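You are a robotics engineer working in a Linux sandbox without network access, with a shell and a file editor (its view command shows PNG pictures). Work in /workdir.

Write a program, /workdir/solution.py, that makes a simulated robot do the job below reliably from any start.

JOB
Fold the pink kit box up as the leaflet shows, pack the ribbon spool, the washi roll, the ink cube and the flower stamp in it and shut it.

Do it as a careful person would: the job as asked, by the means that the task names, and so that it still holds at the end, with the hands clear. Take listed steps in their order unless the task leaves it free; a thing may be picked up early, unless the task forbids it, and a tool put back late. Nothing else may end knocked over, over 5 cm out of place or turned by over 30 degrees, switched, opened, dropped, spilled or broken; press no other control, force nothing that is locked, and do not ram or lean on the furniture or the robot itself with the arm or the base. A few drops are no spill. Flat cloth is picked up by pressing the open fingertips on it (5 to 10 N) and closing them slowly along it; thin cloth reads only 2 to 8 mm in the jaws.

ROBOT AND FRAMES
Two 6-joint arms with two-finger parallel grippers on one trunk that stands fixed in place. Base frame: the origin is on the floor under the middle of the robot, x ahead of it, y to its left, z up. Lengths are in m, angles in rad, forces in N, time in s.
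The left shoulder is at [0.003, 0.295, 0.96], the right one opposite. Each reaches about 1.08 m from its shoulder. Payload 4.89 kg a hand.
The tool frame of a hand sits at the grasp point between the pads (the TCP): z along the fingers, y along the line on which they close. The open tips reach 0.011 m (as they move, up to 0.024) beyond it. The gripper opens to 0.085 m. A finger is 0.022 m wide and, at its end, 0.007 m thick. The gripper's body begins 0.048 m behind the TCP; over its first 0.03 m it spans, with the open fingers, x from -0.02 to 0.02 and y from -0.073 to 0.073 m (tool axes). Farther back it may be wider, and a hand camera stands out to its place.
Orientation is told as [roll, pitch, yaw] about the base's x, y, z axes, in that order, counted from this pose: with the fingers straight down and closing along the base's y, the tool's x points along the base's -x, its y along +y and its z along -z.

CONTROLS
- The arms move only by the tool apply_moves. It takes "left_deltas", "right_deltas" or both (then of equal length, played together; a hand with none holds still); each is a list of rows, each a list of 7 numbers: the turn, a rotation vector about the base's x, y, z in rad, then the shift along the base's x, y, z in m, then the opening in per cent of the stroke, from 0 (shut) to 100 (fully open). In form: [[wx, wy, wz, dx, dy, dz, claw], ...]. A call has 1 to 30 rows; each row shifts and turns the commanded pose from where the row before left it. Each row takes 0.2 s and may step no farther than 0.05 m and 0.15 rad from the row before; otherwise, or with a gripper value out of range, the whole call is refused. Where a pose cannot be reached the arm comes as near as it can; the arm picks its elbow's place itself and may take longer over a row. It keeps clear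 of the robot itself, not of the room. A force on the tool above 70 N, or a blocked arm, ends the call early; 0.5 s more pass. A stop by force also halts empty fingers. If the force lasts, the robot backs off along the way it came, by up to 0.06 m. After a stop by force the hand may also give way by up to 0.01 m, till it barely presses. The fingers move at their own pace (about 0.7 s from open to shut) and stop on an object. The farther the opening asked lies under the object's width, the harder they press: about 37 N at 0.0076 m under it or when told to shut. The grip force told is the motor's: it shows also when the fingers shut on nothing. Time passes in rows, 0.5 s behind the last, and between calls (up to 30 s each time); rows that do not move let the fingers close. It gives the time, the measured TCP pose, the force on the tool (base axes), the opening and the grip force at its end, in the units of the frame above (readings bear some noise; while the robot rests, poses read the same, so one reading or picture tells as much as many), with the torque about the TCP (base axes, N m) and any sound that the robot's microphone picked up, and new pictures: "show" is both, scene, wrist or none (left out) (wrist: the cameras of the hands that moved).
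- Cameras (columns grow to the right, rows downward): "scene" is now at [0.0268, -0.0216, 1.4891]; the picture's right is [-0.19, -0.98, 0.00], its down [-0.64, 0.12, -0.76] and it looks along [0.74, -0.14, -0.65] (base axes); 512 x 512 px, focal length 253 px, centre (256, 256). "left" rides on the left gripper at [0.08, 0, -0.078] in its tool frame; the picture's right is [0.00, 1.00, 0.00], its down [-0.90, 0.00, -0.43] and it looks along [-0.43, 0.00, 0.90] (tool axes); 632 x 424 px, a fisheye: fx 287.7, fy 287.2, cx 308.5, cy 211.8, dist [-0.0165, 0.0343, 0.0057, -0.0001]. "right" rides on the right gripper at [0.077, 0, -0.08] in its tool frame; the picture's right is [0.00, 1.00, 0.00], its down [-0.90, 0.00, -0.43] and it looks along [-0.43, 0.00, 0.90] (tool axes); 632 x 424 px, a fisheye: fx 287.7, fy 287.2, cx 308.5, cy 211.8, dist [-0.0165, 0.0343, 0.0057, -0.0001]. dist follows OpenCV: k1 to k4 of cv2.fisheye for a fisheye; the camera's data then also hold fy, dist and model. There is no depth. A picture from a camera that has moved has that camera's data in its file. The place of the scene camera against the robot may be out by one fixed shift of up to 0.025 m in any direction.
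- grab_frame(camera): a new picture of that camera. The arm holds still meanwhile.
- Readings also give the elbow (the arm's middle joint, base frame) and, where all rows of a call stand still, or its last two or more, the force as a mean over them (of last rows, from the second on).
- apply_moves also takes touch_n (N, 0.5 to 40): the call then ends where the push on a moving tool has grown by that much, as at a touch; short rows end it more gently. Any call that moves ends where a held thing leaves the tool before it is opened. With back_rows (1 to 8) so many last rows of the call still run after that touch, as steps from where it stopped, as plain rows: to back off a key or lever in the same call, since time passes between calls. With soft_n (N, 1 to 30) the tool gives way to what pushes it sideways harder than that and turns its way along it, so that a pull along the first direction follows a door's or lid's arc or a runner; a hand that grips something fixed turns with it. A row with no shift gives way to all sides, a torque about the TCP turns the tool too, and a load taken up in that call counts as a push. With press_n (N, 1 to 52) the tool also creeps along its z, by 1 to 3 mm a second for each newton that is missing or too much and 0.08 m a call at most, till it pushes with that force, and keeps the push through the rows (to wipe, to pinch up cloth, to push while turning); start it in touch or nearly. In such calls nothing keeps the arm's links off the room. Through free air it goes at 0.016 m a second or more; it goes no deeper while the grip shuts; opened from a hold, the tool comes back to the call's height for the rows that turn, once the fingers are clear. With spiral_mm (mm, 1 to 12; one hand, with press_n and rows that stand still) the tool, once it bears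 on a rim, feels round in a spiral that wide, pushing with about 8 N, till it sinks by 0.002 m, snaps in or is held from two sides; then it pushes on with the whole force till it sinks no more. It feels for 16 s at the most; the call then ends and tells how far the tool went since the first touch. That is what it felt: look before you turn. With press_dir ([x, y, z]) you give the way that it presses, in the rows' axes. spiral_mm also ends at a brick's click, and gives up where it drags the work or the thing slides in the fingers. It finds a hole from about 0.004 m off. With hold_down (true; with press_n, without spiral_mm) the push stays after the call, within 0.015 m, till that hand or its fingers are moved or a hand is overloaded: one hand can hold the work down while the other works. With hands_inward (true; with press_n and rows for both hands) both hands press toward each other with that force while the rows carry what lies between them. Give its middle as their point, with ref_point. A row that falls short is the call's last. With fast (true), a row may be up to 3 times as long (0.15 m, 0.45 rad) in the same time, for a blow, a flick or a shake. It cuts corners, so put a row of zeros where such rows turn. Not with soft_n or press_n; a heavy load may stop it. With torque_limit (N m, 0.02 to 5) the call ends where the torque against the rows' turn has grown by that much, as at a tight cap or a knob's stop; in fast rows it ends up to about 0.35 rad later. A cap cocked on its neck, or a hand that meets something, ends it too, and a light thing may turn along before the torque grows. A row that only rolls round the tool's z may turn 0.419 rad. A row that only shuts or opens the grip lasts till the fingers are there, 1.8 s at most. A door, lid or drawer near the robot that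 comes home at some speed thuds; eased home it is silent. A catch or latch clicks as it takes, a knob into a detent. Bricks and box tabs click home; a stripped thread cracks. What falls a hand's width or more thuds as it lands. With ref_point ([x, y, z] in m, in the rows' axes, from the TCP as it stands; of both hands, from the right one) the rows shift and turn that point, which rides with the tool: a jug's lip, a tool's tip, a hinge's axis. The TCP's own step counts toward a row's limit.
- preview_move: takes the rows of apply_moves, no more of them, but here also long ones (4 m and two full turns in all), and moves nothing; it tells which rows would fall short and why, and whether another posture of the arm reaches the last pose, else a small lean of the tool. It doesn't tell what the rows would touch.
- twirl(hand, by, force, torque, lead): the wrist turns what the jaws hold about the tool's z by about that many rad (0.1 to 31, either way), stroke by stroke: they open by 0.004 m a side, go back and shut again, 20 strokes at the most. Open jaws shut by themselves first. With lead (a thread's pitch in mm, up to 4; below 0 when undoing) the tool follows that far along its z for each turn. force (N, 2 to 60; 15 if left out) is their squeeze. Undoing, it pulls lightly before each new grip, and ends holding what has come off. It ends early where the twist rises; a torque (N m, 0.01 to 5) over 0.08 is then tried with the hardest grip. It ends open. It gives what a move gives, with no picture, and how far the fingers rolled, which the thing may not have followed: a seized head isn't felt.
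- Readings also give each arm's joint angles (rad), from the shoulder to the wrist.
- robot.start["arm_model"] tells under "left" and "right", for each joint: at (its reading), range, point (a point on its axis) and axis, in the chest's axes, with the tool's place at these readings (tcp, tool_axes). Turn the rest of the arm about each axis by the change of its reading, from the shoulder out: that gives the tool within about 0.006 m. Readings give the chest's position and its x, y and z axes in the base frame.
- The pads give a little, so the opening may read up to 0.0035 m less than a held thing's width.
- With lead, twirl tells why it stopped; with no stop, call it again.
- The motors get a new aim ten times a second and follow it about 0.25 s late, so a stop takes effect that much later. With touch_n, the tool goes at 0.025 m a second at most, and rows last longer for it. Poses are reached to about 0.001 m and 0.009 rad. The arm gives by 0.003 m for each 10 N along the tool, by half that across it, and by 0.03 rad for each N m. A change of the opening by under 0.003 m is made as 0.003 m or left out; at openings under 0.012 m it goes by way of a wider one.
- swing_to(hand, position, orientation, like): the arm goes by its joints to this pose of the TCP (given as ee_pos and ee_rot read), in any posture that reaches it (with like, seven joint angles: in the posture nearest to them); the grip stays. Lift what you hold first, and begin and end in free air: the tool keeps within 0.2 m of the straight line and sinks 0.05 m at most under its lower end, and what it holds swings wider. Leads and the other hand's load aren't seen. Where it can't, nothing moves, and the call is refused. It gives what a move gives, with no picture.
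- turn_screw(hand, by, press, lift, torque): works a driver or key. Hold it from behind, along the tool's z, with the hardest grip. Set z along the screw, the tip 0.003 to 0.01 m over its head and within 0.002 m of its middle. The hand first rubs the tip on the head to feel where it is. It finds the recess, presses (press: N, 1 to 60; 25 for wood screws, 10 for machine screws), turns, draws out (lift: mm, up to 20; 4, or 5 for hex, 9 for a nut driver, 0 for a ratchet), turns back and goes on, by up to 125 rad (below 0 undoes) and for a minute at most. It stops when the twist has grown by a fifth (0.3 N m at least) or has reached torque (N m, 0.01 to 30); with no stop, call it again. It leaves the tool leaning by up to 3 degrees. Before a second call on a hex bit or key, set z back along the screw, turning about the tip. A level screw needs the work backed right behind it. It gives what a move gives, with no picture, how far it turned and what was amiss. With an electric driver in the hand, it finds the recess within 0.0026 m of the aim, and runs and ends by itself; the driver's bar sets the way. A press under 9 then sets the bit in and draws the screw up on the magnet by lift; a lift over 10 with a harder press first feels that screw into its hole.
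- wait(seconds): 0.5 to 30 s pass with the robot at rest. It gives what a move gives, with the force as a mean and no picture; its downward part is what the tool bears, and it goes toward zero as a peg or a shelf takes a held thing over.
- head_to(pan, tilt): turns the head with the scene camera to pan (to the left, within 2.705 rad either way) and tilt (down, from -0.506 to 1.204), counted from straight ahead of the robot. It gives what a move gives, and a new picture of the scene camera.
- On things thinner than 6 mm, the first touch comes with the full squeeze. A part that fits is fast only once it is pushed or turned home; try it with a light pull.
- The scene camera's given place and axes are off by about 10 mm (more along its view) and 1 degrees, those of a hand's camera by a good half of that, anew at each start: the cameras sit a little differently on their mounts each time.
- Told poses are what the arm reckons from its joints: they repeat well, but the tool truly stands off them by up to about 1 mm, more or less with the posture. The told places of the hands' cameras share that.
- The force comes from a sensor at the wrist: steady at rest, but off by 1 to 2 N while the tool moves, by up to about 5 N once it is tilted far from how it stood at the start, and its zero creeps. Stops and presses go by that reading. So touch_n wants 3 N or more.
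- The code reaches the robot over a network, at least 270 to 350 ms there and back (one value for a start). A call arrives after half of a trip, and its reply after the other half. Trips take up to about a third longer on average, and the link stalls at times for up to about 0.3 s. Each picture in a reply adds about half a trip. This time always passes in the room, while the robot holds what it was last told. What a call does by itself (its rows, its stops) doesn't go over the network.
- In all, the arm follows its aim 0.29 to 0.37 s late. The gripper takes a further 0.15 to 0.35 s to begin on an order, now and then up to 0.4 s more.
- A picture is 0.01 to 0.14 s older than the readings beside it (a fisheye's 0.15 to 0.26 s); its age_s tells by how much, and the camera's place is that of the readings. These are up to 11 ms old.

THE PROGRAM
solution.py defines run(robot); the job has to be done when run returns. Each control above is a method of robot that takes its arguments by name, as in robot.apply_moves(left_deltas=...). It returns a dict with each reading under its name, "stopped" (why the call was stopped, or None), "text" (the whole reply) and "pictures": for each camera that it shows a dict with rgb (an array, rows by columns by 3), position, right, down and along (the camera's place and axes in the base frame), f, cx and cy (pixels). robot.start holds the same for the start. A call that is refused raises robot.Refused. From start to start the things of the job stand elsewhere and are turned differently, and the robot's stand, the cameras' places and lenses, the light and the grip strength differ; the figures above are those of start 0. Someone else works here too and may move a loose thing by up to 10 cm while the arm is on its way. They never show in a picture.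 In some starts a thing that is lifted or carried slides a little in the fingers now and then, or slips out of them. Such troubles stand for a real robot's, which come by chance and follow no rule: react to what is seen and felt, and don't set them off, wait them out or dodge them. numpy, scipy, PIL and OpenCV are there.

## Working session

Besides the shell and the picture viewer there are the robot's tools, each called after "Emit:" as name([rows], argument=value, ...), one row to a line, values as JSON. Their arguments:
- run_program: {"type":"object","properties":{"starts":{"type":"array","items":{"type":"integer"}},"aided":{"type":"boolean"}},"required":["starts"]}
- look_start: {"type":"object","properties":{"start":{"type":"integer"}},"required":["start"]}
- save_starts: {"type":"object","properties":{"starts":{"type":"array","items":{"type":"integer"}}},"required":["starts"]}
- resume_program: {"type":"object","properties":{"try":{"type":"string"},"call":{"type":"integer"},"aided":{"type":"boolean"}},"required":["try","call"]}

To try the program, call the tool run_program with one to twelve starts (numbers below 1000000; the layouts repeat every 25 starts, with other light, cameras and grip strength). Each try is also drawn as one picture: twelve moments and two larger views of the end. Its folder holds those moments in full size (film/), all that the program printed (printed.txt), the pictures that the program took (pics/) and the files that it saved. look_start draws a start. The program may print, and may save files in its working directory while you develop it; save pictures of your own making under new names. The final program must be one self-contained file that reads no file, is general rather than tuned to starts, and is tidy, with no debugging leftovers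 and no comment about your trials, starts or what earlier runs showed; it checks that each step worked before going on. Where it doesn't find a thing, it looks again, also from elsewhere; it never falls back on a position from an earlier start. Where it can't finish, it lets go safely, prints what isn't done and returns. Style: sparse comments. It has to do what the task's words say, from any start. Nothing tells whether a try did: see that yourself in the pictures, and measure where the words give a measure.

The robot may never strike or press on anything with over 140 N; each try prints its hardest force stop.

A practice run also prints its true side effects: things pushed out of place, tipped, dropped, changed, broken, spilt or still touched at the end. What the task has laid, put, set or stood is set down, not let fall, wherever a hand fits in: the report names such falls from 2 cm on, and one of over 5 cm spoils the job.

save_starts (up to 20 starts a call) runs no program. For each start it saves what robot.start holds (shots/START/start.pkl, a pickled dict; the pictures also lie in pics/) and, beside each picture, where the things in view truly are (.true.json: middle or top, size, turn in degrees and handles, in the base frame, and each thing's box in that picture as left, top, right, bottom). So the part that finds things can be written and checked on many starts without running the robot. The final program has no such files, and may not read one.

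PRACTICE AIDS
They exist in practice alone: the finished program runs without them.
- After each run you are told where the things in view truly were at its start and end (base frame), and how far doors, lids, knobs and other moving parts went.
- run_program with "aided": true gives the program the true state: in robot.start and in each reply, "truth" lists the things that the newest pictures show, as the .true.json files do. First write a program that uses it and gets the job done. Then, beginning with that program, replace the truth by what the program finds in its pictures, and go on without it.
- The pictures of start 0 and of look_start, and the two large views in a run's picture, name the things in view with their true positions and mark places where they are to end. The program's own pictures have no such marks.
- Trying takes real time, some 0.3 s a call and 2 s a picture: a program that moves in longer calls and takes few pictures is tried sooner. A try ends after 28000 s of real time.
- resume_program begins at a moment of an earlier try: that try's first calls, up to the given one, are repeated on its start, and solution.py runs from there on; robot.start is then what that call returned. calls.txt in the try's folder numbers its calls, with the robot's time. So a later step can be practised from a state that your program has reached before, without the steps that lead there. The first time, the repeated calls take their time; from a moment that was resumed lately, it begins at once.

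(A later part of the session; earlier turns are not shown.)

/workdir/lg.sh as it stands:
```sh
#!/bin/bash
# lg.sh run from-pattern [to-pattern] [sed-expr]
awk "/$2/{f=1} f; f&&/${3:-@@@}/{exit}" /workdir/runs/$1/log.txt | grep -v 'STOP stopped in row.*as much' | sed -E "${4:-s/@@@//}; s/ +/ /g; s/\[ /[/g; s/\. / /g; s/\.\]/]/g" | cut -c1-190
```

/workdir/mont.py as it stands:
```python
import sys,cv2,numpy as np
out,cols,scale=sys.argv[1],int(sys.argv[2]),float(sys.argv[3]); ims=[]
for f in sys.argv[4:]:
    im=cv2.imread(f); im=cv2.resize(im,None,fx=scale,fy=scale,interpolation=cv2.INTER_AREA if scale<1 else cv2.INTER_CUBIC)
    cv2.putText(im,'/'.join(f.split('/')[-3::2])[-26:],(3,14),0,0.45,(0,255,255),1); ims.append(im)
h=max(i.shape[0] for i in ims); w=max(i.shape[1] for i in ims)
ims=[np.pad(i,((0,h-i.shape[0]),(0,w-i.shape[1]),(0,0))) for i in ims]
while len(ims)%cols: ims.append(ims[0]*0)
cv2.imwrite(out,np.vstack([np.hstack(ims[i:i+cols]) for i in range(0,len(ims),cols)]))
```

```bash
cd /workdir; cat > sh.sh <<'EOF'
#!/bin/bash
# short log: steps, setbacks, locate lines
grep -vE ' (in|arc|over|peak|hold|down|pressed|touch.*|shutting) tcp|^CK|as much as|TXT' /workdir/runs/$1/log.txt | sed -E 's/ +/ /g; s/\[ /[/g; s/\. / /g; s/\.\]/]/g; s/np.float64//g; s/array//g; s/ fit .*//' | cut -c1-${2:-130}
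EOF
chmod +x sh.sh; ./sh.sh 025_start200
```

```text
 #19 survey0 [0.78 -0.091] -39.6 err[-0.1 -0.2] 0.4 z-1.3 [(0.0), (0.0), (0.0), (0.0), (0.0), (0.0), (0.01), (0.0)] n1729
 #26 survey [0.78 -0.091] -39.6 err[-0.3 -0.3] 0.4 z-0.0 0.627 0.421 -0.695 n1971
== t66 stand a side up left 0.0098 ((0, -50, 2.8), ([4.71, 0.55, 3.14]))
 #29 confirm right [0.78 -0.091] -39.6 err[-0.4 -0.1] 0.4 z-0.0 doubt 0.6 apart 0.3 discord 0.04 n187
 #32 confirm right [0.78 -0.091] -39.8 err[-0.6 0.1] 0.2 z-0.0 doubt 3.2 apart 0.8 discord 0.07 n97
 #44 locate left [0.782 -0.092] -40.6 err[-0.3 1.9] 0.4 z-0.0 doubt 1.1 discord 0.07 [0 176 220 176] n93
== t124 stand a side up right 0.0102 ((0, 50, 2.8), ([2.09, 0.55, 0.7 ]))
 #48 confirm left [0.782 -0.093] -40.7 err[0.2 0.7] 0.3 z-0.0 doubt 0.7 apart 0.7 discord 0.00 n122
 #51 confirm left [0.781 -0.093] -40.6 err[0.1 0.3] 0.4 z-0.0 doubt 0.6 apart 1.1 discord 0.03 n105
 #63 locate right [0.779 -0.091] -41.9 err[-0.1 -0.8] 0.1 z-0.0 doubt 1.3 discord 0.00 [1 177 221 175] n102
== t174 turn a front ear in right 0.015 ((0, 150, 2.8), ([2.09, 0.3 , 0 ]))
 #66 confirm left [0.781 -0.091] -41.8 err[0.3 0.6] 0.2 z-0.0 doubt 1.2 apart 1.4 discord 0.00 n91
 #69 confirm left [0.78 -0.091] -41.8 err[-0 0.4] 0.2 z-0.0 doubt 1.1 apart 1.0 discord 0.00 n69
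 #76 locate right [0.779 -0.091] -41.8 err[-0.3 -0.7] 0.2 z-0.0 doubt 0.7 discord 0.00 [0 28 3] n170
== t213 turn a front ear in right 0.0171 ((0, 150, 2.8), ([2.09, 0.3 , 0 ]))
 #83 locate right [0.779 -0.091] -41.8 err[-0.4 -1 ] 0.2 z-0.0 doubt 0.7 discord 0.00 [0 36 12] n164
== t238 turn a back ear in left 0.015 ((0, -140, 2.8), ([0 , 0.3, 0 ]))
 #86 confirm right [0.779 -0.09 ] -41.8 err[-1 -0.1] 0.2 z-0.0 doubt 1.1 apart 1.1 discord 0.03 n65
 #89 confirm right [0.78 -0.09] -41.7 err[-0.8 0.2] 0.3 z-0.0 doubt 1.1 apart 1.4 discord 0.00 n47
 #96 locate left [0.781 -0.09 ] -41.7 err[0.1 0.8] 0.3 z-0.0 doubt 0.7 discord 0.00 [0 20 1] n188
haul 583 goals 1 trials 9 of 9 ('left', ([0.722, -0.001, 0.74 ]), -25, 17)
 #100 confirm left [0.785 -0.091] -41.3 err[3.6 3.6] 0.7 z-0.0 doubt 0.9 apart 5.1 discord 0.00 n164
SETBACK outer the box has been moved
ROUTE FAIL right [0.514 -0.344 0.97 ] ((-0.7330000000000001), ([0.0013382 , 0.00148634])) -> [0.825 -0.077 0.934] ((-0.73300000000
 #104 locate right [0.779 -0.092] -41.8 err[-0.3 -1.1] 0.2 z-0.0 doubt 0.6 discord 0.00 [1] n221
haul 582 goals 1 trials 9 of 9 ('left', ([0.722, -0.002, 0.74 ]), -25, 17)
 #108 t323 l pinched tcp[-90 0 47] e[0 0.2 -0.2] F[-0 -0.7 1 ] w2.8/30 | in=1 Lbe=86 Lfe=88 Ls=80 Rfe=86 Rs=81 box [0 1 2] -0 t0
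 #110 t329 l hauled tcp[-189 3 48] e[-0.1 0.8 0 ] F[-0.6 -0.5 1.7] w2.8/30 | in=1 Lbe=86 Lfe=88 Ls=80 Rfe=86 Rs=81 box [-103 29 2]
 #113 locate left [0.723 -0 ] -24.8 err[-0.4 0.8] 0.2 z-0.0 doubt 1.1 discord 0.00 [0] n142
== t335 turn a back ear in left 0.015 ((0, -140, 2.8), ([0 , 0.3, 0 ]))
 #121 STOP stopped in row 6 (left hand): the held thing left the tool; the commanded pose is now the measured one
 #124 locate left [0.723 -0 ] -24.7 err[-0.2 0.8] 0.3 z-0.0 doubt 0.7 discord 0.00 [0 38 17] n195
== t371 roll the front wall over and lock its tabs right 0.0032 ((0, 25, 2.8), ([1.05, 0.55, -0.7 ]))
 #127 confirm left [0.723 -0.001] -24.7 err[0.3 0.3] 0.3 z-0.0 doubt 0.8 apart 0.9 discord 0.05 n90
 #130 confirm left [0.723 -0.002] -24.8 err[0.7 -0.8] 0.2 z-0.0 doubt 0.8 apart 2.2 discord 0.02 n77
 #139 t407 r raised tcp[-1 -134 116] e[-0.8 -0.9 -0.4] F[-0.3 0.4 0.5] w60.8/0 | fr=28 in=1 Lbe=86 Lfe=87 Ls=80 Rbe=86 Rfe=86 Rs=8
 #148 t426 r pinch tcp[-0 -64 29] e[-0.3 -0.4 0.2] F[-3.1 -1.2 2.1] w9.2/28 | fr=90 in=109 Lbe=86 Lfe=90 Ls=88 Rbe=86 Rfe=90 Rs=88
 #153 locate right [0.722 -0.001] -24.7 err[-0.2 -1 ] 0.3 z-0.0 doubt 1.3 discord 0.00 [14 543 687 540 275] n134
== t437 fold a wing of the lid left 0.0071 ((30, 130, 2.8), ([4.71, 0.55, 3.14]))
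ROUTE FAIL right [0.745 -0.01 0.934] ((-0.434), ([0.00168201, 0.00362916])) -> [0.803 0.102 0.821] ((1.1400940568282008), ([-0.229
 #157 confirm right [0.723 0 ] -24.8 err[-0.3 0.2] 0.2 z-0.0 doubt 1.6 apart 1.4 discord 0.08 n93
 #160 confirm right [0.722 0.001] -24.8 err[-1.7 0.9] 0.2 z-0.0 doubt 4.1 apart 2.6 discord 0.14 n44
 #172 locate left [0.723 -0 ] -25.4 err[-0.1 0.7] 0.6 z-0.0 doubt 1.1 discord 0.01 [0 71 83 68] n149
== t488 fold a wing of the lid left 0.0071 ((-30, 130, 2.8), ([4.71, 0.55, 3.14]))
ROUTE FAIL right [0.803 0.103 0.781] ((1.1435811537117964), ([-0.23320672, -0.50144394])) -> [0.75 0.127 0.821] ((1.12831129150575
 #176 confirm right [0.723 -0.001] -25.4 err[1.2 -0.4] 0.6 z-0.0 doubt 1.8 apart 0.8 discord 0.09 n70
 #179 confirm right [0.723 -0.001] -25.5 err[1.2 -0.2] -0.5 z-0.0 doubt 3.6 apart 0.7 discord 0.06 n44
 #190 locate left [0.723 -0 ] -24.6 err[0.2 0.8] 0.4 z-0.0 doubt 1.2 discord 0.04 [0 65 82 67] n132
== t533 fold the lid's flap left 0.0061 ((30, 130, 2.8), ([4.71, 0.55, 3.14]))
ROUTE FAIL right [0.751 0.127 0.781] ((1.1249999999999998), ([-0.23412885, -0.4899313 ])) -> [0.803 0.102 0.821] ((1.1406316659982
 #194 confirm right [0.722 -0.001] -24.8 err[-0.2 0 ] 0.2 z-0.0 doubt 1.8 apart 1.1 discord 0.08 n59
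 #197 confirm right [0.722 0 ] -24.8 err[-0.4 1.1] 0.2 z-0.0 doubt 4.0 apart 0.8 discord 0.18 n37
 #209 locate left [0.723 -0.003] -24.2 err[0.1 0.7] -0.2 z-0.0 doubt 1.1 discord 0.00 [4 59 89 60] n141
== t585 lift the lid off the table left 0.015 ((0, 10, 2.8), ([5.24, 0.3 , -0.7 ]))
 #212 confirm right [0.722 -0.005] -24.1 err[-0.6 -2.1] -0.1 z-0.0 doubt 1.1 apart 2.4 discord 0.00 n38
 #215 confirm right [0.721 -0.005] -24.4 err[-1.2 -2.2] -0.4 z-0.0 doubt 1.0 apart 3.0 discord 0.00 n28
 #222 locate left [0.725 -0.005] -23.7 err[2.5 -0.5] 0.3 z-0.0 doubt 1.6 discord 0.03 [11 183] n69
 #222 locate left [0.725 -0.005] -23.7 err[2.5 -0.5] 0.3 z-0.0 doubt 1.6 discord 0.03 [11 183] n69
 #226 locate left [0.724 -0.005] -23.6 err[1.5 -0.9] 0.4 z-0.0 doubt 1.3 discord 0.02 [6 108] n224
== t632 raise the back wall left 0.0098 ((0, -63.3, 51), ([3.67, 0.8 , 3.14]))
 #228 confirm right [0.723 -0.004] -24.2 err[0.1 0.5] -0.2 z-0.0 doubt 0.6 apart 3.0 discord 0.07 n226
 #231 confirm right [0.724 -0.005] -24.1 err[0.7 -0.4] -0.1 z-0.0 doubt 0.5 apart 1.7 discord 0.19 n203
 #237 locate left [0.725 -0.003] -30.7 err[2.5 2.3] -6.7 z-0.0 doubt 50.2 discord 0.67 [407 374] n11
 #237 locate left [0.668 -0.168] -19.4 err[3.5 -172.3] 4.6 z-0.0 doubt 4.6 discord 0.33 [481 85] n23
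 #241 locate left [0.723 -0.005] -23.7 err[0.9 65.3] 0.3 z-0.0 doubt 3.3 discord 0.80 [567 658] n67
 #241 locate left [0.696 -0.069] -23.8 err[1.8 -4.6] 0.2 z-0.0 doubt 1.6 discord 0.23 [117 287] n157
 #243 locate left [0.696 -0.064] -23.8 err[0.4 -0.4] 0.2 z-0.0 doubt 1.4 discord 0.01 [18 288] n146
== t688 pack the goods left 0.02 None
 #245 item ribbo 0.92 [368 -283 24] err[-1.3 -1.4] 43 tilt0
 #245 item ribbo 0.92 [368 -283 24] err[-1.3 -1.4] 43 tilt0
 #245 item washi 0.76 [339 -353 20] err[-1.6 -1.2] 43 tilt0
 #245 item ink c 0.46 [288 -251 24] err[-1 -1.3] 0 tilt0
 #245 item flowe 0.8 [260 -319 24] err[-1.3 -1.1] 0 tilt0
pack ribbon spool right 1.05 0.0 [-25 -22 23]
 #247 item ribbo 0.97 [368 -282 24] err[-1 -0.9] 43 tilt0
 #249 t702 r at ribbon spool 0.0 tcp[368 -282 29] e[0.2 0.1 -0.4] F[-0.7 0.3 0.9] w56.0/0 | 
 #250 t704 r grip tcp[368 -282 29] e[0.2 0.1 -0.1] F[-0.9 0.1 0.6] w41.7/20 | 
ROUTE FAIL right [0.919 -0.471 0.804] ((1.0471975511965976), ([-0., -0])) -> [0.664 -0.075 0.838] ((1.15571081633841), ([-0., -0])
 #255 t718 r down -0.5 tcp[-24 -22 28] e[0 0 0] F[-1.2 0.1 0.8] w41.7/20 | 
ROUTE FAIL left [0.485 0.246 0.97 ] ((1.1589979999971665), ([0.00251743, 0.00326535])) -> [0.706 -0.042 0.934] ((1.158997999997166
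 #259 locate left [0.697 -0.064] -23.8 err[0.7 0.2] 0.2 z-0.0 doubt 1.7 discord 0.04 [37] n77
 #259 locate left [0.697 -0.064] -23.8 err[0.7 0.2] 0.2 z-0.0 doubt 1.7 discord 0.04 [37] n77
 #261 locate left [0.696 -0.066] -23.3 err[1.1 -1.9] 0.7 z-0.0 doubt 1.5 discord 0.22 [36] n220
 #261 locate left [0.696 -0.066] -23.4 err[1 -1.9] 0.6 z-0.0 doubt 1.6 discord 0.22 [36] n221
 #263 locate left [0.696 -0.066] -23.9 err[0.6 -2 ] 0.1 z-0.0 doubt 1.2 discord 0.01 [37] n207
 #263 item ribbo 0.93 [-24 -19 23] err[0.8 -0.1] 37 tilt0
 not seen washi roll 0.0
 not seen ink cube 0.0
 not seen flower stamp 0.44
== t740 pack the goods left 0.02 None
 #265 item washi 0.66 [339 -351 20] err[-2 -1.4] 43 tilt0
 not seen ribbon spool 0.01
 #265 item washi 0.66 [339 -351 20] err[-2 -1.4] 43 tilt0
 #265 item ink c 0.89 [289 -249 24] err[-1.2 -2.1] 0 tilt0
 #265 item flowe 0.79 [260 -317 24] err[-1.3 -1.1] 0 tilt0
pack washi roll right 1.05 0.2 [-25 26 19]
 #267 item washi 0.82 [340 -351 20] err[-1.8 -1.7] 43 tilt0
 #269 t754 r at washi roll 0.0 tcp[340 -347 30] e[-0.2 0 -1.2] F[-1.3 -1 0.2] w56.3/0 | 
 #270 t756 r grip tcp[340 -347 30] e[-0.1 0 -0.9] F[-1.4 -1.1 0.5] w40.9/20 | 
ROUTE FAIL right [0.866 -0.521 0.806] ((1.0471975511965976), ([0.1 , 0.17320508])) -> [0.685 -0.029 0.84 ] ((1.1539268973317849), 
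 #275 t770 r down -1.1 tcp[-24 29 29] e[0 0 0] F[-1.5 -1 0.5] w40.9/20 | 
ROUTE FAIL left [0.485 0.244 0.97 ] ((1.155), ([-0.00365918, 0.00161567])) -> [0.705 -0.044 0.934] ((1.155), ([-0., -0])) 0.025 ga
 #279 locate left [0.697 -0.064] -23.8 err[0.8 0.2] 0.2 z-0.0 doubt 1.8 discord 0.04 [33] n75
 #279 locate left [0.697 -0.064] -23.8 err[0.8 0.2] 0.2 z-0.0 doubt 1.7 discord 0.03 [94] n77
 #281 locate left [0.696 -0.066] -23.6 err[0.7 -1.9] 0.4 z-0.0 doubt 1.7 discord 0.22 [30] n220
 #281 locate left [0.696 -0.066] -23.6 err[0.6 -1.8] 0.4 z-0.0 doubt 1.7 discord 0.22 [30] n219
 #283 locate left [0.696 -0.066] -23.9 err[0.5 -2.1] 0.1 z-0.0 doubt 1.2 discord 0.01 [39] n216
 #283 item ribbo 0.93 [-24 -19 23] err[0.6 -0.1] 37 tilt0
 #283 item washi 0.81 [-25 27 19] err[-0.3 -0.3] 38 tilt0
 not seen ink cube 0.0
 #283 item flowe 0.51 [46 67 20] err[-42.5 436.8] 26 tilt0
== t793 pack the goods left 0.02 None
 not seen ink cube 0.29
ROUTE FAIL right [0.87 -0.386 0.938] ((1.154), ([0.00080967, 0.00182878])) -> [0.849 -0.04 0.939] ((1.154), ([-0., -0])) 0.025 gap
 not seen ink cube 0.0
 #290 item ink c 0.76 [289 -240 24] err[3.1 6.2] 10 tilt0
 #292 item ribbo 0.71 [-26 -19 23] err[-1.2 1.4] 37 tilt0
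 not seen washi roll 0.41
 #292 item ink c 0.53 [288 -248 24] err[-1.5 -0.6] 0 tilt0
 #292 item flowe 0.82 [261 -316 24] err[-0.3 -1.1] 0 tilt0
pack ink cube right 4.71 0.0 [28 -23 23]
 #294 item ink c 0.82 [288 -249 24] err[-1.9 -1 ] 0 tilt0
 #296 t824 r at ink cube 0.0 tcp[288 -249 30] e[0.5 -0.5 -0.4] F[-0.9 -0.1 0.5] w47.9/0 | 
 #297 t827 r grip tcp[288 -249 30] e[0.4 -0.6 -0.4] F[-1.3 -0.1 0.3] w33.9/17 | 
 #301 t838 r down -0.3 tcp[28 -23 29] e[0 0 0] F[-1.3 -0.3 0.5] w33.9/17 | 
ROUTE FAIL left [0.484 0.244 0.969] ((1.1479979999986667), ([-0.00264451, -0.00100326])) -> [0.705 -0.044 0.934] ((1.1479979999986
 #305 locate left [0.696 -0.065] -23.8 err[0.4 -0.4] 0.2 z-0.0 doubt 1.7 discord 0.01 [33] n75
 #305 locate left [0.696 -0.065] -23.8 err[0.4 -0.4] 0.2 z-0.0 doubt 1.7 discord 0.01 [33] n75
 #307 locate left [0.696 -0.066] -23.5 err[0.8 -1.8] 0.5 z-0.0 doubt 1.6 discord 0.18 [36] n221
 #307 locate left [0.696 -0.066] -23.5 err[0.8 -1.8] 0.5 z-0.0 doubt 1.6 discord 0.18 [36] n221
 #309 locate left [0.696 -0.066] -23.9 err[0.6 -1.9] 0.1 z-0.0 doubt 1.2 discord 0.03 [37] n227
 #309 item ribbo 0.92 [-27 -20 23] err[0 0.1] 36 tilt0
 #309 item washi 0.81 [-25 27 19] err[-0 -0.1] 38 tilt0
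 not seen ink cube 0.32
 not seen flower stamp 0.23
== t860 pack the goods left 0.02 None
 #311 item ink c 0.89 [28 -21 23] err[-0.1 0 ] 0 tilt0
 #311 item ribbo 0.93 [-27 -20 23] err[0 0.1] 36 tilt0
 #311 item washi 0.88 [-25 26 19] err[-0 -1.1] 38 tilt0
 #311 item ink c 0.89 [28 -21 23] err[-0.1 0 ] 0 tilt0
 not seen flower stamp 0.0
SETBACK no hand can take the ink cube
 #313 locate left [0.696 -0.064] -23.9 err[0.6 -0.1] 0.1 z-0.0 doubt 1.7 discord 0.03 [31] n78
 #313 locate left [0.696 -0.064] -23.9 err[0.6 -0.1] 0.1 z-0.0 doubt 1.7 discord 0.03 [31] n78
 #315 locate left [0.696 -0.066] -23.4 err[0.8 -2 ] 0.6 z-0.0 doubt 1.5 discord 0.20 [37] n222
 #315 locate left [0.696 -0.066] -23.4 err[0.8 -2 ] 0.6 z-0.0 doubt 1.5 discord 0.20 [37] n222
 #317 locate left [0.695 -0.066] -24.0 err[0.2 -1.9] 0.0 z-0.0 doubt 1.2 discord 0.04 [31] n222
 #317 item ribbo 0.93 [-27 -20 23] err[-0.2 0.1] 36 tilt0
 #317 item washi 0.79 [-25 26 19] err[-0.4 -0.6] 38 tilt0
 not seen ink cube 0.27
 not seen flower stamp 0.37
== t880 pack the goods left 0.02 None
 #319 item ink c 0.88 [28 -20 23] err[0.1 0.2] 0 tilt0
 #319 item ribbo 0.94 [-27 -20 23] err[-0.2 0.1] 36 tilt0
 #319 item washi 0.87 [-24 27 19] err[0.1 -0.6] 38 tilt0
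 #319 item ink c 0.88 [28 -20 23] err[0.1 0.2] 0 tilt0
 not seen flower stamp 0.0
pack ink cube left 3.14 -0.2 [28 -23 23]
 #321 item ink c 0.86 [29 -20 23] err[0.3 0 ] 0 tilt0
 #323 t896 l at ink cube 0.0 tcp[29 -17 31] e[0.3 -0.3 -0.3] F[-0.5 -0.3 0.6] w47.9/0 | 
 #324 t899 l grip tcp[29 -17 31] e[0.2 -0.3 -0.4] F[-0.7 -0.2 0.4] w33.9/17 | 
 #328 t908 l down -0.6 tcp[28 -19 30] e[0 0 0] F[-1.4 0.2 0.6] w33.9/17 | 
 #331 locate left [0.696 -0.064] -23.8 err[0.2 0.1] 0.2 z-0.0 doubt 1.6 discord 0.00 [30] n118
 #331 locate left [0.696 -0.064] -23.8 err[0.2 0.1] 0.2 z-0.0 doubt 1.6 discord 0.00 [31] n118
 #333 locate left [0.696 -0.066] -23.6 err[0.5 -1.6] 0.4 z-0.0 doubt 1.6 discord 0.18 [31] n221
 #333 locate left [0.696 -0.066] -23.6 err[0.6 -1.6] 0.4 z-0.0 doubt 1.6 discord 0.18 [31] n221
 #335 locate left [0.696 -0.066] -23.9 err[0.4 -2 ] 0.1 z-0.0 doubt 1.2 discord 0.01 [41] n212
 #335 item ribbo 0.92 [-30 -20 23] err[-0.1 0.1] 36 tilt0
 #335 item washi 0.82 [-25 27 19] err[-0.3 -0.1] 38 tilt0
 not seen ink cube 0.25
 not seen flower stamp 0.26
== t925 pack the goods left 0.02 None
 #337 item ink c 0.89 [28 -22 23] err[-0.1 0.4] 0 tilt0
 #337 item ribbo 0.93 [-30 -20 23] err[-0.1 0.3] 36 tilt0
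 #337 item washi 0.88 [-25 27 19] err[-0.3 -0.1] 38 tilt0
 #337 item ink c 0.89 [28 -22 23] err[-0.1 0.4] 0 tilt0
 not seen flower stamp 0.0
pack ink cube left 3.14 0.0 [28 -23 23]
 #339 item ink c 0.87 [28 -21 23] err[0.7 1 ] 0 tilt0
 #341 t942 l at ink cube 0.0 tcp[28 -21 29] e[-0 0.5 0.1] F[-0.7 0.6 0.2] w48.4/0 | 
 #342 t945 l grip tcp[28 -21 29] e[0.1 0.5 0.2] F[-0.6 0.5 -0.1] w33.9/17 | 
 #346 t953 l down 0.2 tcp[28 -23 29] e[0 0 0] F[-0.5 0.7 0.9] w33.9/17 | 
 #349 locate left [0.696 -0.065] -23.8 err[0.1 -0.5] 0.2 z-0.0 doubt 1.4 discord 0.00 [32] n120
 #349 item ribbo 0.94 [-30 -22 23] err[-0.6 -0.1] 36 tilt0
 #349 item washi 0.83 [-25 26 19] err[-0.1 0.4] 38 tilt0
 #349 item ink c 0.88 [27 -25 23] err[-0.1 1.4] 0 tilt0
 not seen flower stamp 0.39
== t958 pack the goods left 0.02 None
 #351 item flowe 0.81 [261 -319 24] err[-0.9 -2.1] 0 tilt0
 not seen ribbon spool 0.24
 not seen washi roll 0.21
 not seen ink cube 0.21
 #351 item flowe 0.81 [261 -319 24] err[-0.9 -2.1] 0 tilt0
pack flower stamp right 3.14 0.0 [28 24 23]
 #354 item flowe 0.83 [261 -318 24] err[-1 -0.8] 0 tilt0
 #356 t978 r at flower stamp 0.0 tcp[261 -318 31] e[0.1 0.4 -0 ] F[-2 0.2 0.7] w43.7/0 | 
 #357 t981 r grip tcp[261 -318 31] e[0.1 0.4 0.2] F[-2 0.1 0.7] w30.0/17 | 
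ROUTE FAIL right [0.806 -0.461 0.806] ((-2.408554367752175), ([-0., 0])) -> [0.731 -0.054 0.84 ] ((-1.9867716457355036), ([-0., -0
 #362 t995 r down 0.2 tcp[28 24 30] e[0 0 0] F[-1.4 -0.2 1.5] w30.0/21 | 
ROUTE FAIL left [0.485 0.245 0.97 ] ((-1.9860100000341667), ([0.00567702, 0.00296163])) -> [0.686 -0.087 0.934] ((-1.9860100000341
 #366 locate left [0.696 -0.065] -23.8 err[0.5 -0.5] 0.2 z-0.0 doubt 1.4 discord 0.00 [39] n122
 #366 item ribbo 0.94 [-30 -21 23] err[-0.1 0 ] 36 tilt0
 #366 item washi 0.82 [-26 26 19] err[0.2 0.3] 38 tilt0
 #366 item ink c 0.89 [27 -25 23] err[0.1 1.1] 0 tilt0
 #366 item flowe 0.74 [28 26 23] err[0.1 0.2] 0 tilt0
== t1004 tuck the flap in and shut the lid left 0.015 ('fence', np.int64(0))
 #368 confirm right [0.696 -0.064] -24.1 err[-0.2 -0.6] -0.1 z-0.0 doubt 0.9 apart 1.2 discord 0.17 n121
 #370 confirm right [0.695 -0.065] -24.1 err[-0.3 -1 ] -0.1 z-0.0 doubt 1.0 apart 1.4 discord 0.23 n90
 #373 t1028 l swept tcp[-1 42 68] e[-0.8 0.3 -0.3] F[-1.5 0.2 1.5] w85.1/0 | bk=90 fr=89 in=89 Lbe=90 Lfe=90 Lw=89 lid=60 flap=76 
 #376 t1034 r tucked tcp[-0 -64 87] e[-0.4 -0.1 0.8] F[-0.4 1.4 3.1] w85.1/0 | bk=90 fr=89 in=89 Lbe=90 Lfe=90 lid=61 flap=105 Rbe
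 #384 t1044 l shut tcp[-0 28 50] e[-0.4 -0.1 0.1] F[-1.5 0.4 3.5] w85.1/0 | bk=90 fr=89 in=89 Lbe=90 Lw=89 lid=93 flap=88 Rbe=90 R
 #388 locate left [0.696 -0.07 ] -23.8 err[1.9 0.6] 0.2 z-0.0 doubt 1.8 discord 0.00 [27 1525 1664 1519 922 99 65] n138
 #388 locate left [0.696 -0.07 ] -23.8 err[1.9 0.6] 0.2 z-0.0 doubt 1.8 discord 0.00 [27 1523 1664 1519 923 99 65] n139
 #391 locate left [0.697 -0.07 ] -23.7 err[2.3 1 ] 0.3 z-0.0 doubt 1.7 discord 0.01 [27 1449 1564 1383 360 98 64] n226
 #391 locate left [0.697 -0.07 ] -23.7 err[2.3 1 ] 0.3 z-0.0 doubt 1.7 discord 0.01 [32 1421 1574 1380 354 109 73] n226
 #393 locate left [0.693 -0.073] -23.8 err[0.4 -2.8] 0.2 z-0.0 doubt 0.9 discord 0.01 [9 1336 1520 1435 1114 56 19] n238
END t1078 calls 395 cpu 110 left 0 | bk=87 fr=89 in=89 Lbe=89 Lfe=90 Lw=89 Ls=90 lid=93 flap=87 Rbe=89 Rfe=90 Rw=88 Rs=90 top=90
```

View /workdir/runs/025_start200/film.png

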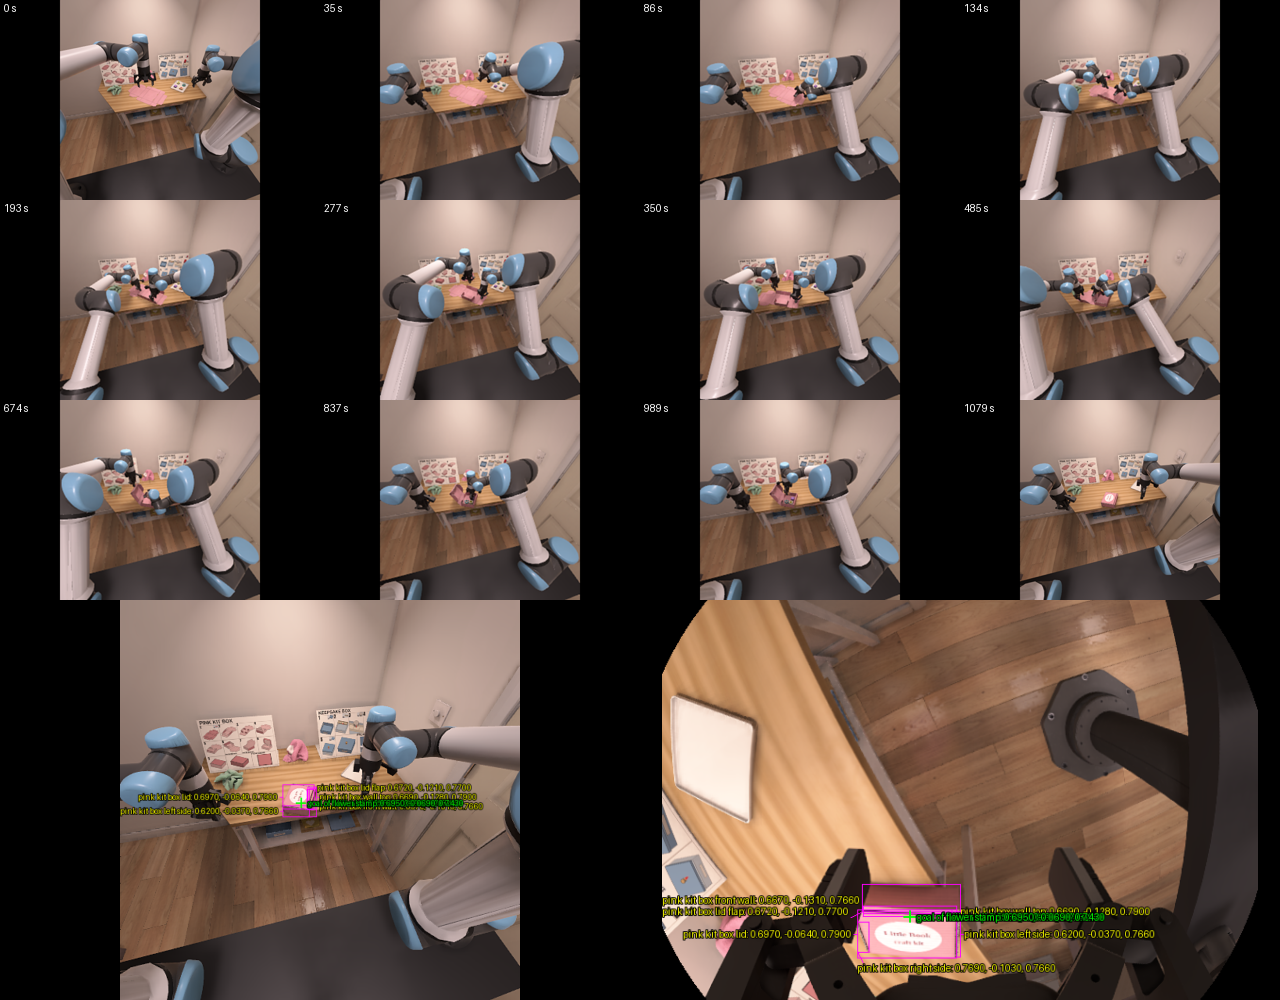

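```bash
cd /workdir && for n in 200 209 214 204; do echo "-- $n"; ./lg.sh 025_start$n "== .*raise the back" "== .*pack" 's/ fit .*\| true//; s/(fr|in|Lbe|Lfe|Rbe|Rfe|Ls|Rs|top|Lw|Rw)=[0-9]+//g' | grep -vE "^ ?(File|raise|~|self|job|view|elif|Trace)|ROUTE" | head -9; done; grep -n "WALL_TOP\|63.3" -n ex/f5.py old/src_v1/*.py | head; sed -n '/def back_wall/,/^def /p' old/src_v1/*.py ex/f5.py | head -60
```

```text
-- 200
== t632 raise the back wall left 0.0098 ((0, -63.3, 51), array([3.67, 0.8 , 3.14]))
 #228 confirm right [0.723 -0.004] -24.2 err[0.1 0.5] -0.2 z-0.0 doubt 0.6 apart 3.0 discord 0.07 n226
 #230 t644 r hold tcp[-10 -70 75] e[0 0 0] F[2 2.7 29 ] w0.0/25 | 
 #231 confirm right [0.724 -0.005] -24.1 err[0.7 -0.4] -0.1 z-0.0 doubt 0.5 apart 1.7 discord 0.19 n203
 #237 locate left [0.725 -0.003] -30.7 err[2.5 2.3] -6.7 z-0.0 doubt 50.2 discord 0.67 [407 374] n11 lid=17 flap=76 
 #237 locate left [0.668 -0.168] -19.4 err[3.5 -172.3] 4.6 z-0.0 doubt 4.6 discord 0.33 [481 85] n23 lid=17 flap=76 
 #241 locate left [0.723 -0.005] -23.7 err[0.9 65.3] 0.3 z-0.0 doubt 3.3 discord 0.80 [567 658] n67 bk=47 lid=12 flap=76 
 #241 locate left [0.696 -0.069] -23.8 err[1.8 -4.6] 0.2 z-0.0 doubt 1.6 discord 0.23 [117 287] n157 bk=47 lid=12 flap=76 
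 #243 locate left [0.696 -0.064] -23.8 err[0.4 -0.4] 0.2 z-0.0 doubt 1.4 discord 0.01 [18 288] n146 bk=47 lid=12 flap=76 
-- 209
== t576 raise the back wall left 0.0098 ((0, -63.3, 51), array([3.67, 0.8 , 3.14]))
 #200 confirm right [0.724 -0.098] -16.6 err[1.4 1.1] 0.4 z0.1 doubt 0.6 apart 1.2 discord 0.05 n241
 #202 t592 r hold tcp[-10 -70 75] e[0 0 0] F[2.7 -0.2 29.5] w0.0/31 | 
 #203 confirm right [0.724 -0.098] -16.6 err[1.7 1.7] 0.4 z0.1 doubt 0.5 apart 1.9 discord 0.10 n215
 #209 locate left [0.712 -0.098] -27.9 err[-8.5 -3.1] -10.9 z0.1 doubt 5.8 discord 0.79 [333 329] n18 lid=17 flap=74 
 #209 locate left [0.692 -0.263] -10.8 err[2.4 -166.3] 6.2 z0.1 doubt 6.3 discord 0.51 [463 24] n17 lid=17 flap=74 
 #213 locate left [0.717 -0.112] -15.8 err[0.3 62.1] 1.2 z0.1 doubt 3.0 discord 0.84 [553 690] n67 bk=47 lid=12 flap=74 
 #213 locate left [0.688 -0.211] -15.8 err[-1.4 -40.6] 1.2 z0.1 doubt 3.1 discord 0.82 [802 485] n75 bk=47 lid=12 flap=74 
 #215 locate left [0.72 -0.114] -19.8 err[-1.2 61.6] -2.8 z0.1 doubt 7.0 discord 0.87 [460 476] n29 bk=47 lid=12 flap=74 
-- 214
== t572 raise the back wall left 0.0098 ((0, -63.3, 51), array([3.67, 0.8 , 3.14]))
 #207 confirm right [0.743 -0 ] -13.6 err[0.7 2.9] 0.4 z-0.4 doubt 0.6 apart 3.3 discord 0.09 n222
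 #209 t581 r hold tcp[-10 -70 75] e[0 0 0] F[3.2 2 28.4] w0.0/15 | 
 #210 confirm right [0.744 -0 ] -13.4 err[1.6 3.2] 0.6 z-0.4 doubt 0.8 apart 4.1 discord 0.53 n165
SETBACK the box has been moved
 #213 locate left [0.742 -0.004] -13.4 err[-0.1 -1 ] 0.6 z-0.4 doubt 1.2 discord 0.02 [1] n172 bk=25 
CK 213
== t586 raise the back wall left 0.0098 ((0, -63.3, 51), array([3.67, 0.8 , 3.14]))
 #216 t593 r hold tcp[-10 -70 74] e[0 0 0] F[2.5 2.1 27.5] w0.0/15 | 
-- 204
== t602 raise the back wall left 0.0098 ((0, -63.3, 51), array([3.67, 0.8 , 0 ]))
 #208 confirm right [0.685 0.29 ] 32.1 err[-0.2 -1 ] 0.1 z0.1 doubt 1.5 apart 3.3 discord 0.23 n119
 #210 t615 r hold tcp[-10 -69 74] e[0 0 0] F[8.4 3.1 27 ] w0.0/26 | 
 #211 confirm right [0.687 0.29 ] 32.7 err[1.2 -2 ] 0.7 z0.1 doubt 2.0 apart 4.1 discord 0.51 n71
SETBACK the box has been moved
 #214 locate left [0.685 0.292] 32.6 err[0.1 0.6] 0.6 z0.1 doubt 1.2 discord 0.07 [0] n127 bk=23 
CK 214
== t622 raise the back wall left 0.0098 ((0, -63.3, 51), array([3.67, 0.8 , 0 ]))
 #217 t628 r hold tcp[-10 -69 74] e[0 0 0] F[7.7 2.9 27 ] w0.0/26 | 
old/src_v1/40_job.py:248:        middle = lambda z, width=0.0: self.box.pose((0, -63.3, z), finger_yaw(-Y, finger), width=width)
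old/src_v1/40_job.py:292:        hand, push = self.arrange(works, spots + [(0, -63.3, 51)], [{"back": 90, "lid": a} for a in (0, 15, 30)])
```

```bash
cd /workdir && ls runs/025_start200/pics | grep png | awk -F_ '$1>=226 && $1<=245' | tr '\n' ' '; grep -n "" runs/025_start200/calls.txt | sed -n 227,238p | cut -c1-200; cat ex/f5.py | sed -n 1,80p
```

```text
229_left.png 234_right.png 237_right.png 227:227 638.9 s apply_moves
228:228 639.3 s grab_frame
229:229 641.2 s apply_moves
230:230 643.8 s apply_moves
231:231 644.2 s grab_frame
232:232 649.3 s apply_moves
233:233 656.1 s apply_moves
234:234 663.9 s wait
235:235 667.5 s apply_moves
236:236 669.9 s apply_moves
237:237 670.3 s grab_frame
238:238 674.0 s apply_moves

def experiment(job):
    global FRONT_FORCE, CURL, TUCK, SHOW
    def look(): job.arms.call('grab_frame',camera='scene'); true_box(job)
    true_box(job); SHOW='none'
    base=[(0,50),(0,-50),(0,0)]
    job.crease(("side",-1),(0,-30,30),WALL,base,148,[7])
    job.crease(("side",1),(0,-30,30),WALL,base,150,[7])
    look()
    spots=[(0,100),(0,150),(0,200),(0,-100),(0,-140)]
    for k in ("front ear","back ear"):
        for s in (-1,1): job.fold_ear((k,s),spots,dwell=5)
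    look(); SAVE(job,'ears'); SHOW='wrist'
    FRONT_FORCE,CURL,fl,TUCK,wing={12:(9,9,166,0,160),37:(10,9,158,88,160),62:(8,9,140,78,160),87:(11,9,110,60,160)}[START]
    job.roll_front([(0,45),(0,25),(0,10),(0,0)])
    look(); SAVE(job,'front'); SHOW='none'
    if TRUTH['pink kit box inner wall']['now']<80 and not os.getcwd().startswith('/tmp'): return
    lid=[(0,125),(0,160),(0,225),(-30,130),(30,130)]
    for s in (-1,1): job.crease(("wing",s),(195,),40,lid,wing,[6]); look()
    SAVE(job,'wings')
    job.crease("flap",(0,-40,40),39.4,lid,fl,[6])
    look(); SAVE(job,'lid'); SHOW='wrist'
    job.raise_back([(x,y) for x in (-45,0,45) for y in (-20,-8,10)])
    look(); SAVE(job,'back'); SHOW='both'
    job.shut_lid()
```

```bash
cd /workdir && sed -n 268,305p old/src_v1/40_job.py; grep -hE "sweep|back" runs/022_start{12,37,62,87}/log.txt | cut -c1-200 | head -24; ls runs/025_start200/pics/*.png | sed 's/.*\///' | tr '\n' ' '
```

```text
        corner = rotation @ [0, 237.6, -sink] + shift - 16 * (shaft if face @ shaft < 0 else along)
        return self.box.pose(corner - 11 * front, yaw, (0, slant))

    def raise_back(self, spots):
        """Lifts the lid off the table by a wing, then sweeps the back wall upright from behind."""
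        arms = self.arms

        def at(angle, grip, width=0.0, away=0.0):
            side, yaw, slant = grip
            return self.lid_pose((angle, angle / 9), np.array([77 * side, 176, 18]) + away * (Y * np.sin(slant) + Z * np.cos(slant)),
                                 yaw, (0, slant), width)

        works = [(hand, 0.0, [at(0, grip, 40, 50)] + [at(a, grip, 40) for a in (0, 30, 55)] + [at(30, grip, 40, 50)], grip)
                 for hand in HANDS for grip in itertools.product((-1, 1), rad([90, 270]), rad([30, 45]))]
        hand, grip = self.arrange(works, spots, [{"back": a} for a in (30, 55)])
        self.travel(hand, at(0, grip, 40, 50))
        arms.move(hand, [at(0, grip, 40)] + [at(0, grip)] * 5, pace=20); REP(self, hand, 'grip')
        arms.move(hand, [at(a, grip) for a in range(5, 56, 5)], show=SHOW); REP(self, hand, '55')
        arms.call("wait", seconds=4)
        arms.move(hand, [at(a, grip) for a in np.linspace(50, 30, 4)] + [at(30, grip, 40)] * 3 + [at(30, grip, 40, 50)], show=SHOW); REP(self, hand, 'free')
        self.box.folds.update(back=28, lid=0)
        angles = ((14, 0), (26, 0), (38, 0), (50, 1), (62, 3), (74, 6), (84, 12), (89, 20), (90, 30))
        works = [(hand, 0.0, [self.sweep_pose(*a, push) for a in angles], push)
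                 for hand in HANDS for push in itertools.product(rad([90, 270]), (0.5, 0.7))]
        hand, push = self.arrange(works, spots + [(0, -63.3, 51)], [{"back": 90, "lid": a} for a in (0, 15, 30)])
        way = [self.sweep_pose(*a, push) for a in angles]
        self.travel(hand, shifted(way[0], self.box.world(20 * Y) - self.box.place))
        arms.move(hand, way, pace=12, show=SHOW); REP(self, hand, 'swept')
        arms.call("wait", seconds=7)
        arms.move(hand, way[-2:2:-1], pace=15, show=SHOW); REP(self, hand, 'back')
        self.box.folds.update(back=54, lid=15)

    def straddle_pose(self, finger, back, lid, reach=None):
        """One open finger on the lid; without `reach` the other one stands against the back wall."""
        c, s = ring(back + lid - 90)
        slant = min(rad(180 - back - lid) + np.arcsin((16.6 * s - 1.9 * c + HALF) / 85), rad(46))
        if reach is None:
            return self.box.pose((0, 68.5, 33), finger_yaw(-Y, finger), (0, slant), 85.0, -finger)
#127 t414 l back tcp[ -0. 189. 134.] e[-0.1 -0.7 -0.9] F[-0.3 -1.2  0.2] w0 | top=90 fr=89 in=89 flap=95 Lfe=90 lid=12 Rfe=90 Lw=90 Rw=92 Ls=89 box [-0.8 -1.1  3. ] 0 t1
CHECKPOINT back 128
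#124 t410 l back tcp[  0. 190. 134.] e[ 0.3  0.4 -0.5] F[-0.1  0.6  2.1] w0 | top=88 fr=89 in=91 flap=89 Lfe=90 Rfe=90 lid=12 Rw=91 Lw=90 Ls=89 box [ 1.2 -0.8  2. ] 0 t1
CHECKPOINT back 125
#124 t411 l back tcp[ -0. 189. 134.] e[-0.4 -0.3 -0.6] F[-2.4 -1.2 -1.5] w0 | top=89 flap=74 fr=89 in=90 Lfe=90 lid=12 Rfe=90 Lw=90 Rw=90 Ls=89 box [ 0.1 -1.   2. ] 0 t1
CHECKPOINT back 125
#127 t403 l back tcp[ -0. 189. 134.] e[-0.2 -0.  -0.5] F[-0.3  1.6  1. ] w0 | top=88 flap=57 fr=89 in=91 Lfe=90 lid=12 Rfe=90 Rw=90 Lw=90 Ls=89 box [ 0.2 -1.   3. ] 0 t1
CHECKPOINT back 128
000_left.png 000_right.png 000_scene.png 001_scene.png 005_left.png 007_left.png 010_left.png 013_left.png 017_right.png 019_right.png 022_right.png 025_right.png 034_scene.png 038_right.png 042_right.png 058_left.png 064_left.png 068_left.png 083_right.png 087_left.png 090_left.png 099_right.png 108_right.png 111_right.png 115_right.png 123_left.png 129_left.png 134_right.png 138_left.png 141_left.png 144_left.png 157_left.png 160_left.png 163_left.png 173_right.png 183_right.png 189_right.png 193_right.png 196_right.png 210_left.png 214_right.png 217_right.png 229_left.png 234_right.png 237_right.png 250_left.png 253_right.png 256_right.png 264_left.png 268_left.png 271_right.png 274_right.png 280_left.png 285_left.png 287_left.png 289_right.png 291_right.png 304_left.png 306_left.png 308_left.png 310_right.png 312_right.png 325_left.png 327_left.png 330_left.png 332_right.png 335_right.png 337_right.png 339_right.png 341_right.png 353_left.png 355_left.png 357_left.png 359_left.png 361_left.png 363_left.png 365_left.png 368_left.png 370_left.png 380_left.png 382_left.png 384_left.png 386_left.png 389_left.png 399_left.png 401_right.png 404_right.png 417_left.png 419_right.png 421_right.png 424_left.png 427_right.png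 436_left.png 440_left.png 443_left.png 445_left.png 447_scene.png 
```

```bash
cd /workdir && sed -n 255,270p old/src_v1/40_job.py; grep -h "swept" runs/022_start{12,37,62,87}/log.txt | cut -c1-200 | head -4;  grep -hB3 "swept" runs/022_start62/log.txt | cut -c1-200 | head -5; python3 mont.py v.png 2 0.8 runs/025_start200/pics/{271_right,274_right,280_left,285_left}.png; ls runs/025_start200/film
```

```text
    def lid_pose(self, folds, point, yaw, lean, width, finger=0):
        """A tool pose given on the flat lid, carried along as back wall and lid are folded."""
        rotation, shift = panel_frames({"back": folds[0], "lid": folds[1]})["lid"]
        axes = turn(Z, self.box.yaw) @ rotation @ attitude(yaw, lean)
        tip = np.array([0, finger * width / 2, tip_depth(width)]) * MM
        return self.box.world(rotation @ point + shift) - axes @ tip, axes, width

    def sweep_pose(self, back, lid, push, sink=0.0):
        """The shut fingers behind the lid's far edge, or on its outside once it leans forward."""
        yaw, slant = push
        rotation, shift = panel_frames({"back": back, "lid": lid})["lid"]
        face, along = -rotation[:, 2], rotation[:, 1]
        shaft, front = Y * np.sin(slant) + Z * np.cos(slant), Z * np.sin(slant) - Y * np.cos(slant)
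        corner = rotation @ [0, 237.6, -sink] + shift - 16 * (shaft if face @ shaft < 0 else along)
        return self.box.pose(corner - 11 * front, yaw, (0, slant))

#125 t402 l swept tcp[ -1.  35. 158.] e[-0.7 -0.4 -0.6] F[-0.5  0.7  2. ] w0 | top=90 lid=27 fr=90 in=89 flap=95 Lw=90 Rw=92 Ls=89 Rs=89 bk=90 box [-1.  -0.2  5. ] 0 t3
#122 t399 l swept tcp[  0.  36. 158.] e[ 0.2  0.3 -0.8] F[2.3 2.3 3. ] w0 | top=88 lid=27 fr=90 in=91 flap=89 Lfe=90 Lw=90 Rw=91 Ls=89 Rs=89 box [ 0.2 -1.   4. ] 0 t2
#122 t400 l swept tcp[  0.  36. 159.] e[0.  0.7 0.6] F[-1.1  0.8 -0.8] w0 | top=89 fr=90 in=90 lid=26 flap=74 Lfe=90 Rw=90 Lw=90 Ls=89 Rs=89 box [ 0.1 -1.   4. ] 0 t2
#125 t391 l swept tcp[ -1.  35. 159.] e[-0.6 -0.5  0. ] F[-0.7  3.5  1.5] w0 | top=88 lid=26 fr=90 in=91 flap=57 Lfe=90 Lw=90 Rw=90 Ls=89 Rs=89 box [ 0.2 -1.   5. ] 0 t3
#117 t378 l free tcp[-77. 165. 144.] e[-0.3  0.1 -0.4] F[-0.8  0.1 -0.5] w40 | in=90 fr=89 top=89 Lfe=90 Ls=89 Rs=89 Lw=90 Rbe=89 Lbe=85 bk=23 box [ 0.1 -1.   1. ] 0 t0
plan left (np.float64(1.5707963267948966), 0.5) 0.0054 (0, -63.3, 51) (array([ -2., -66.,  79.]), np.float64(0.91), array([-0.34, -0.43]))
#120 t390 r hold tcp[ -4. -68.  76.] e[0. 0. 0.] F[ 0.8  1.3 27.6] w0 |  
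#122 t400 l swept tcp[  0.  36. 159.] e[0.  0.7 0.6] F[-1.1  0.8 -0.8] w0 | top=89 fr=90 in=90 lid=26 flap=74 Lfe=90 Rw=90 Lw=90 Ls=89 Rs=89 box [ 0.1 -1.   4. ] 0 t2
00_0s.png
01_35s.png
02_86s.png
03_134s.png
04_193s.png
05_277s.png
06_350s.png
07_485s.png
08_674s.png
09_837s.png
10_989s.png
11_1079s.png
```

View /workdir/v.png

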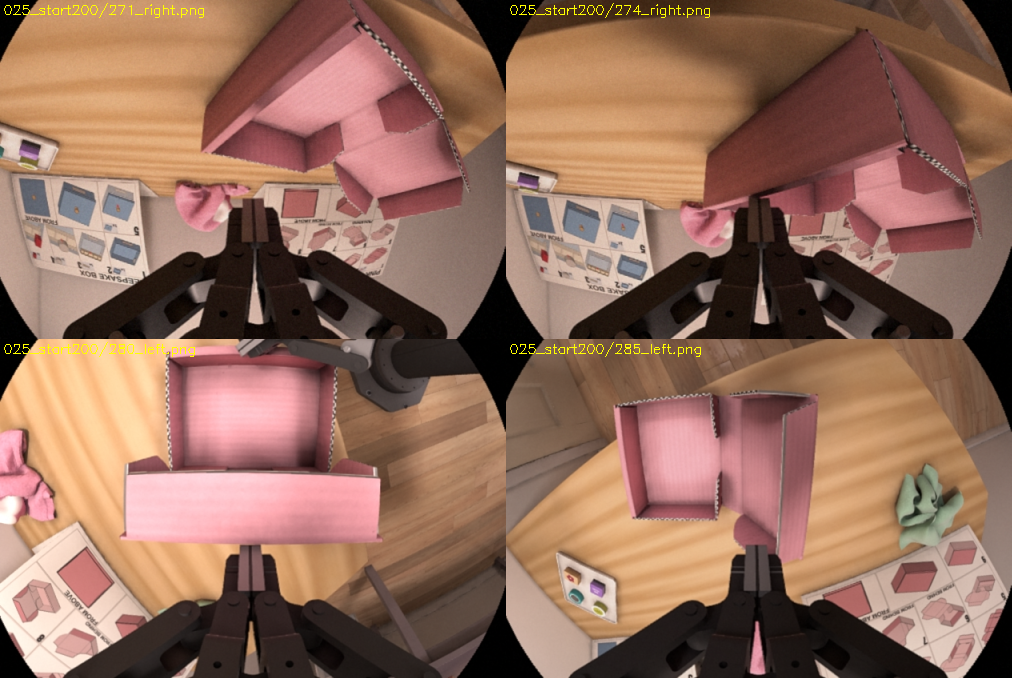

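```bash
cd /workdir && cat runs/025_start200/pics/289_right.json | head -c 600; echo; ls runs/025_start200/pics | grep -c true; python3 mont.py v.png 3 0.66 runs/025_start200/pics/{289_right,330_left,332_right,339_right,357_left,359_left}.png
```

```text
{"position": [0.8745, -0.4931, 1.0194], "right": [-0.4464, 0.8949, 0.0005], "down": [0.8092, 0.4034, 0.427], "along": [0.382, 0.191, -0.9043], "f": 287.7, "cx": 308.5, "cy": 211.8, "fy": 287.2, "dist": [-0.0165, 0.0343, 0.0057, -0.0001], "model": "fisheye", "age_s": 0.184}
0
```

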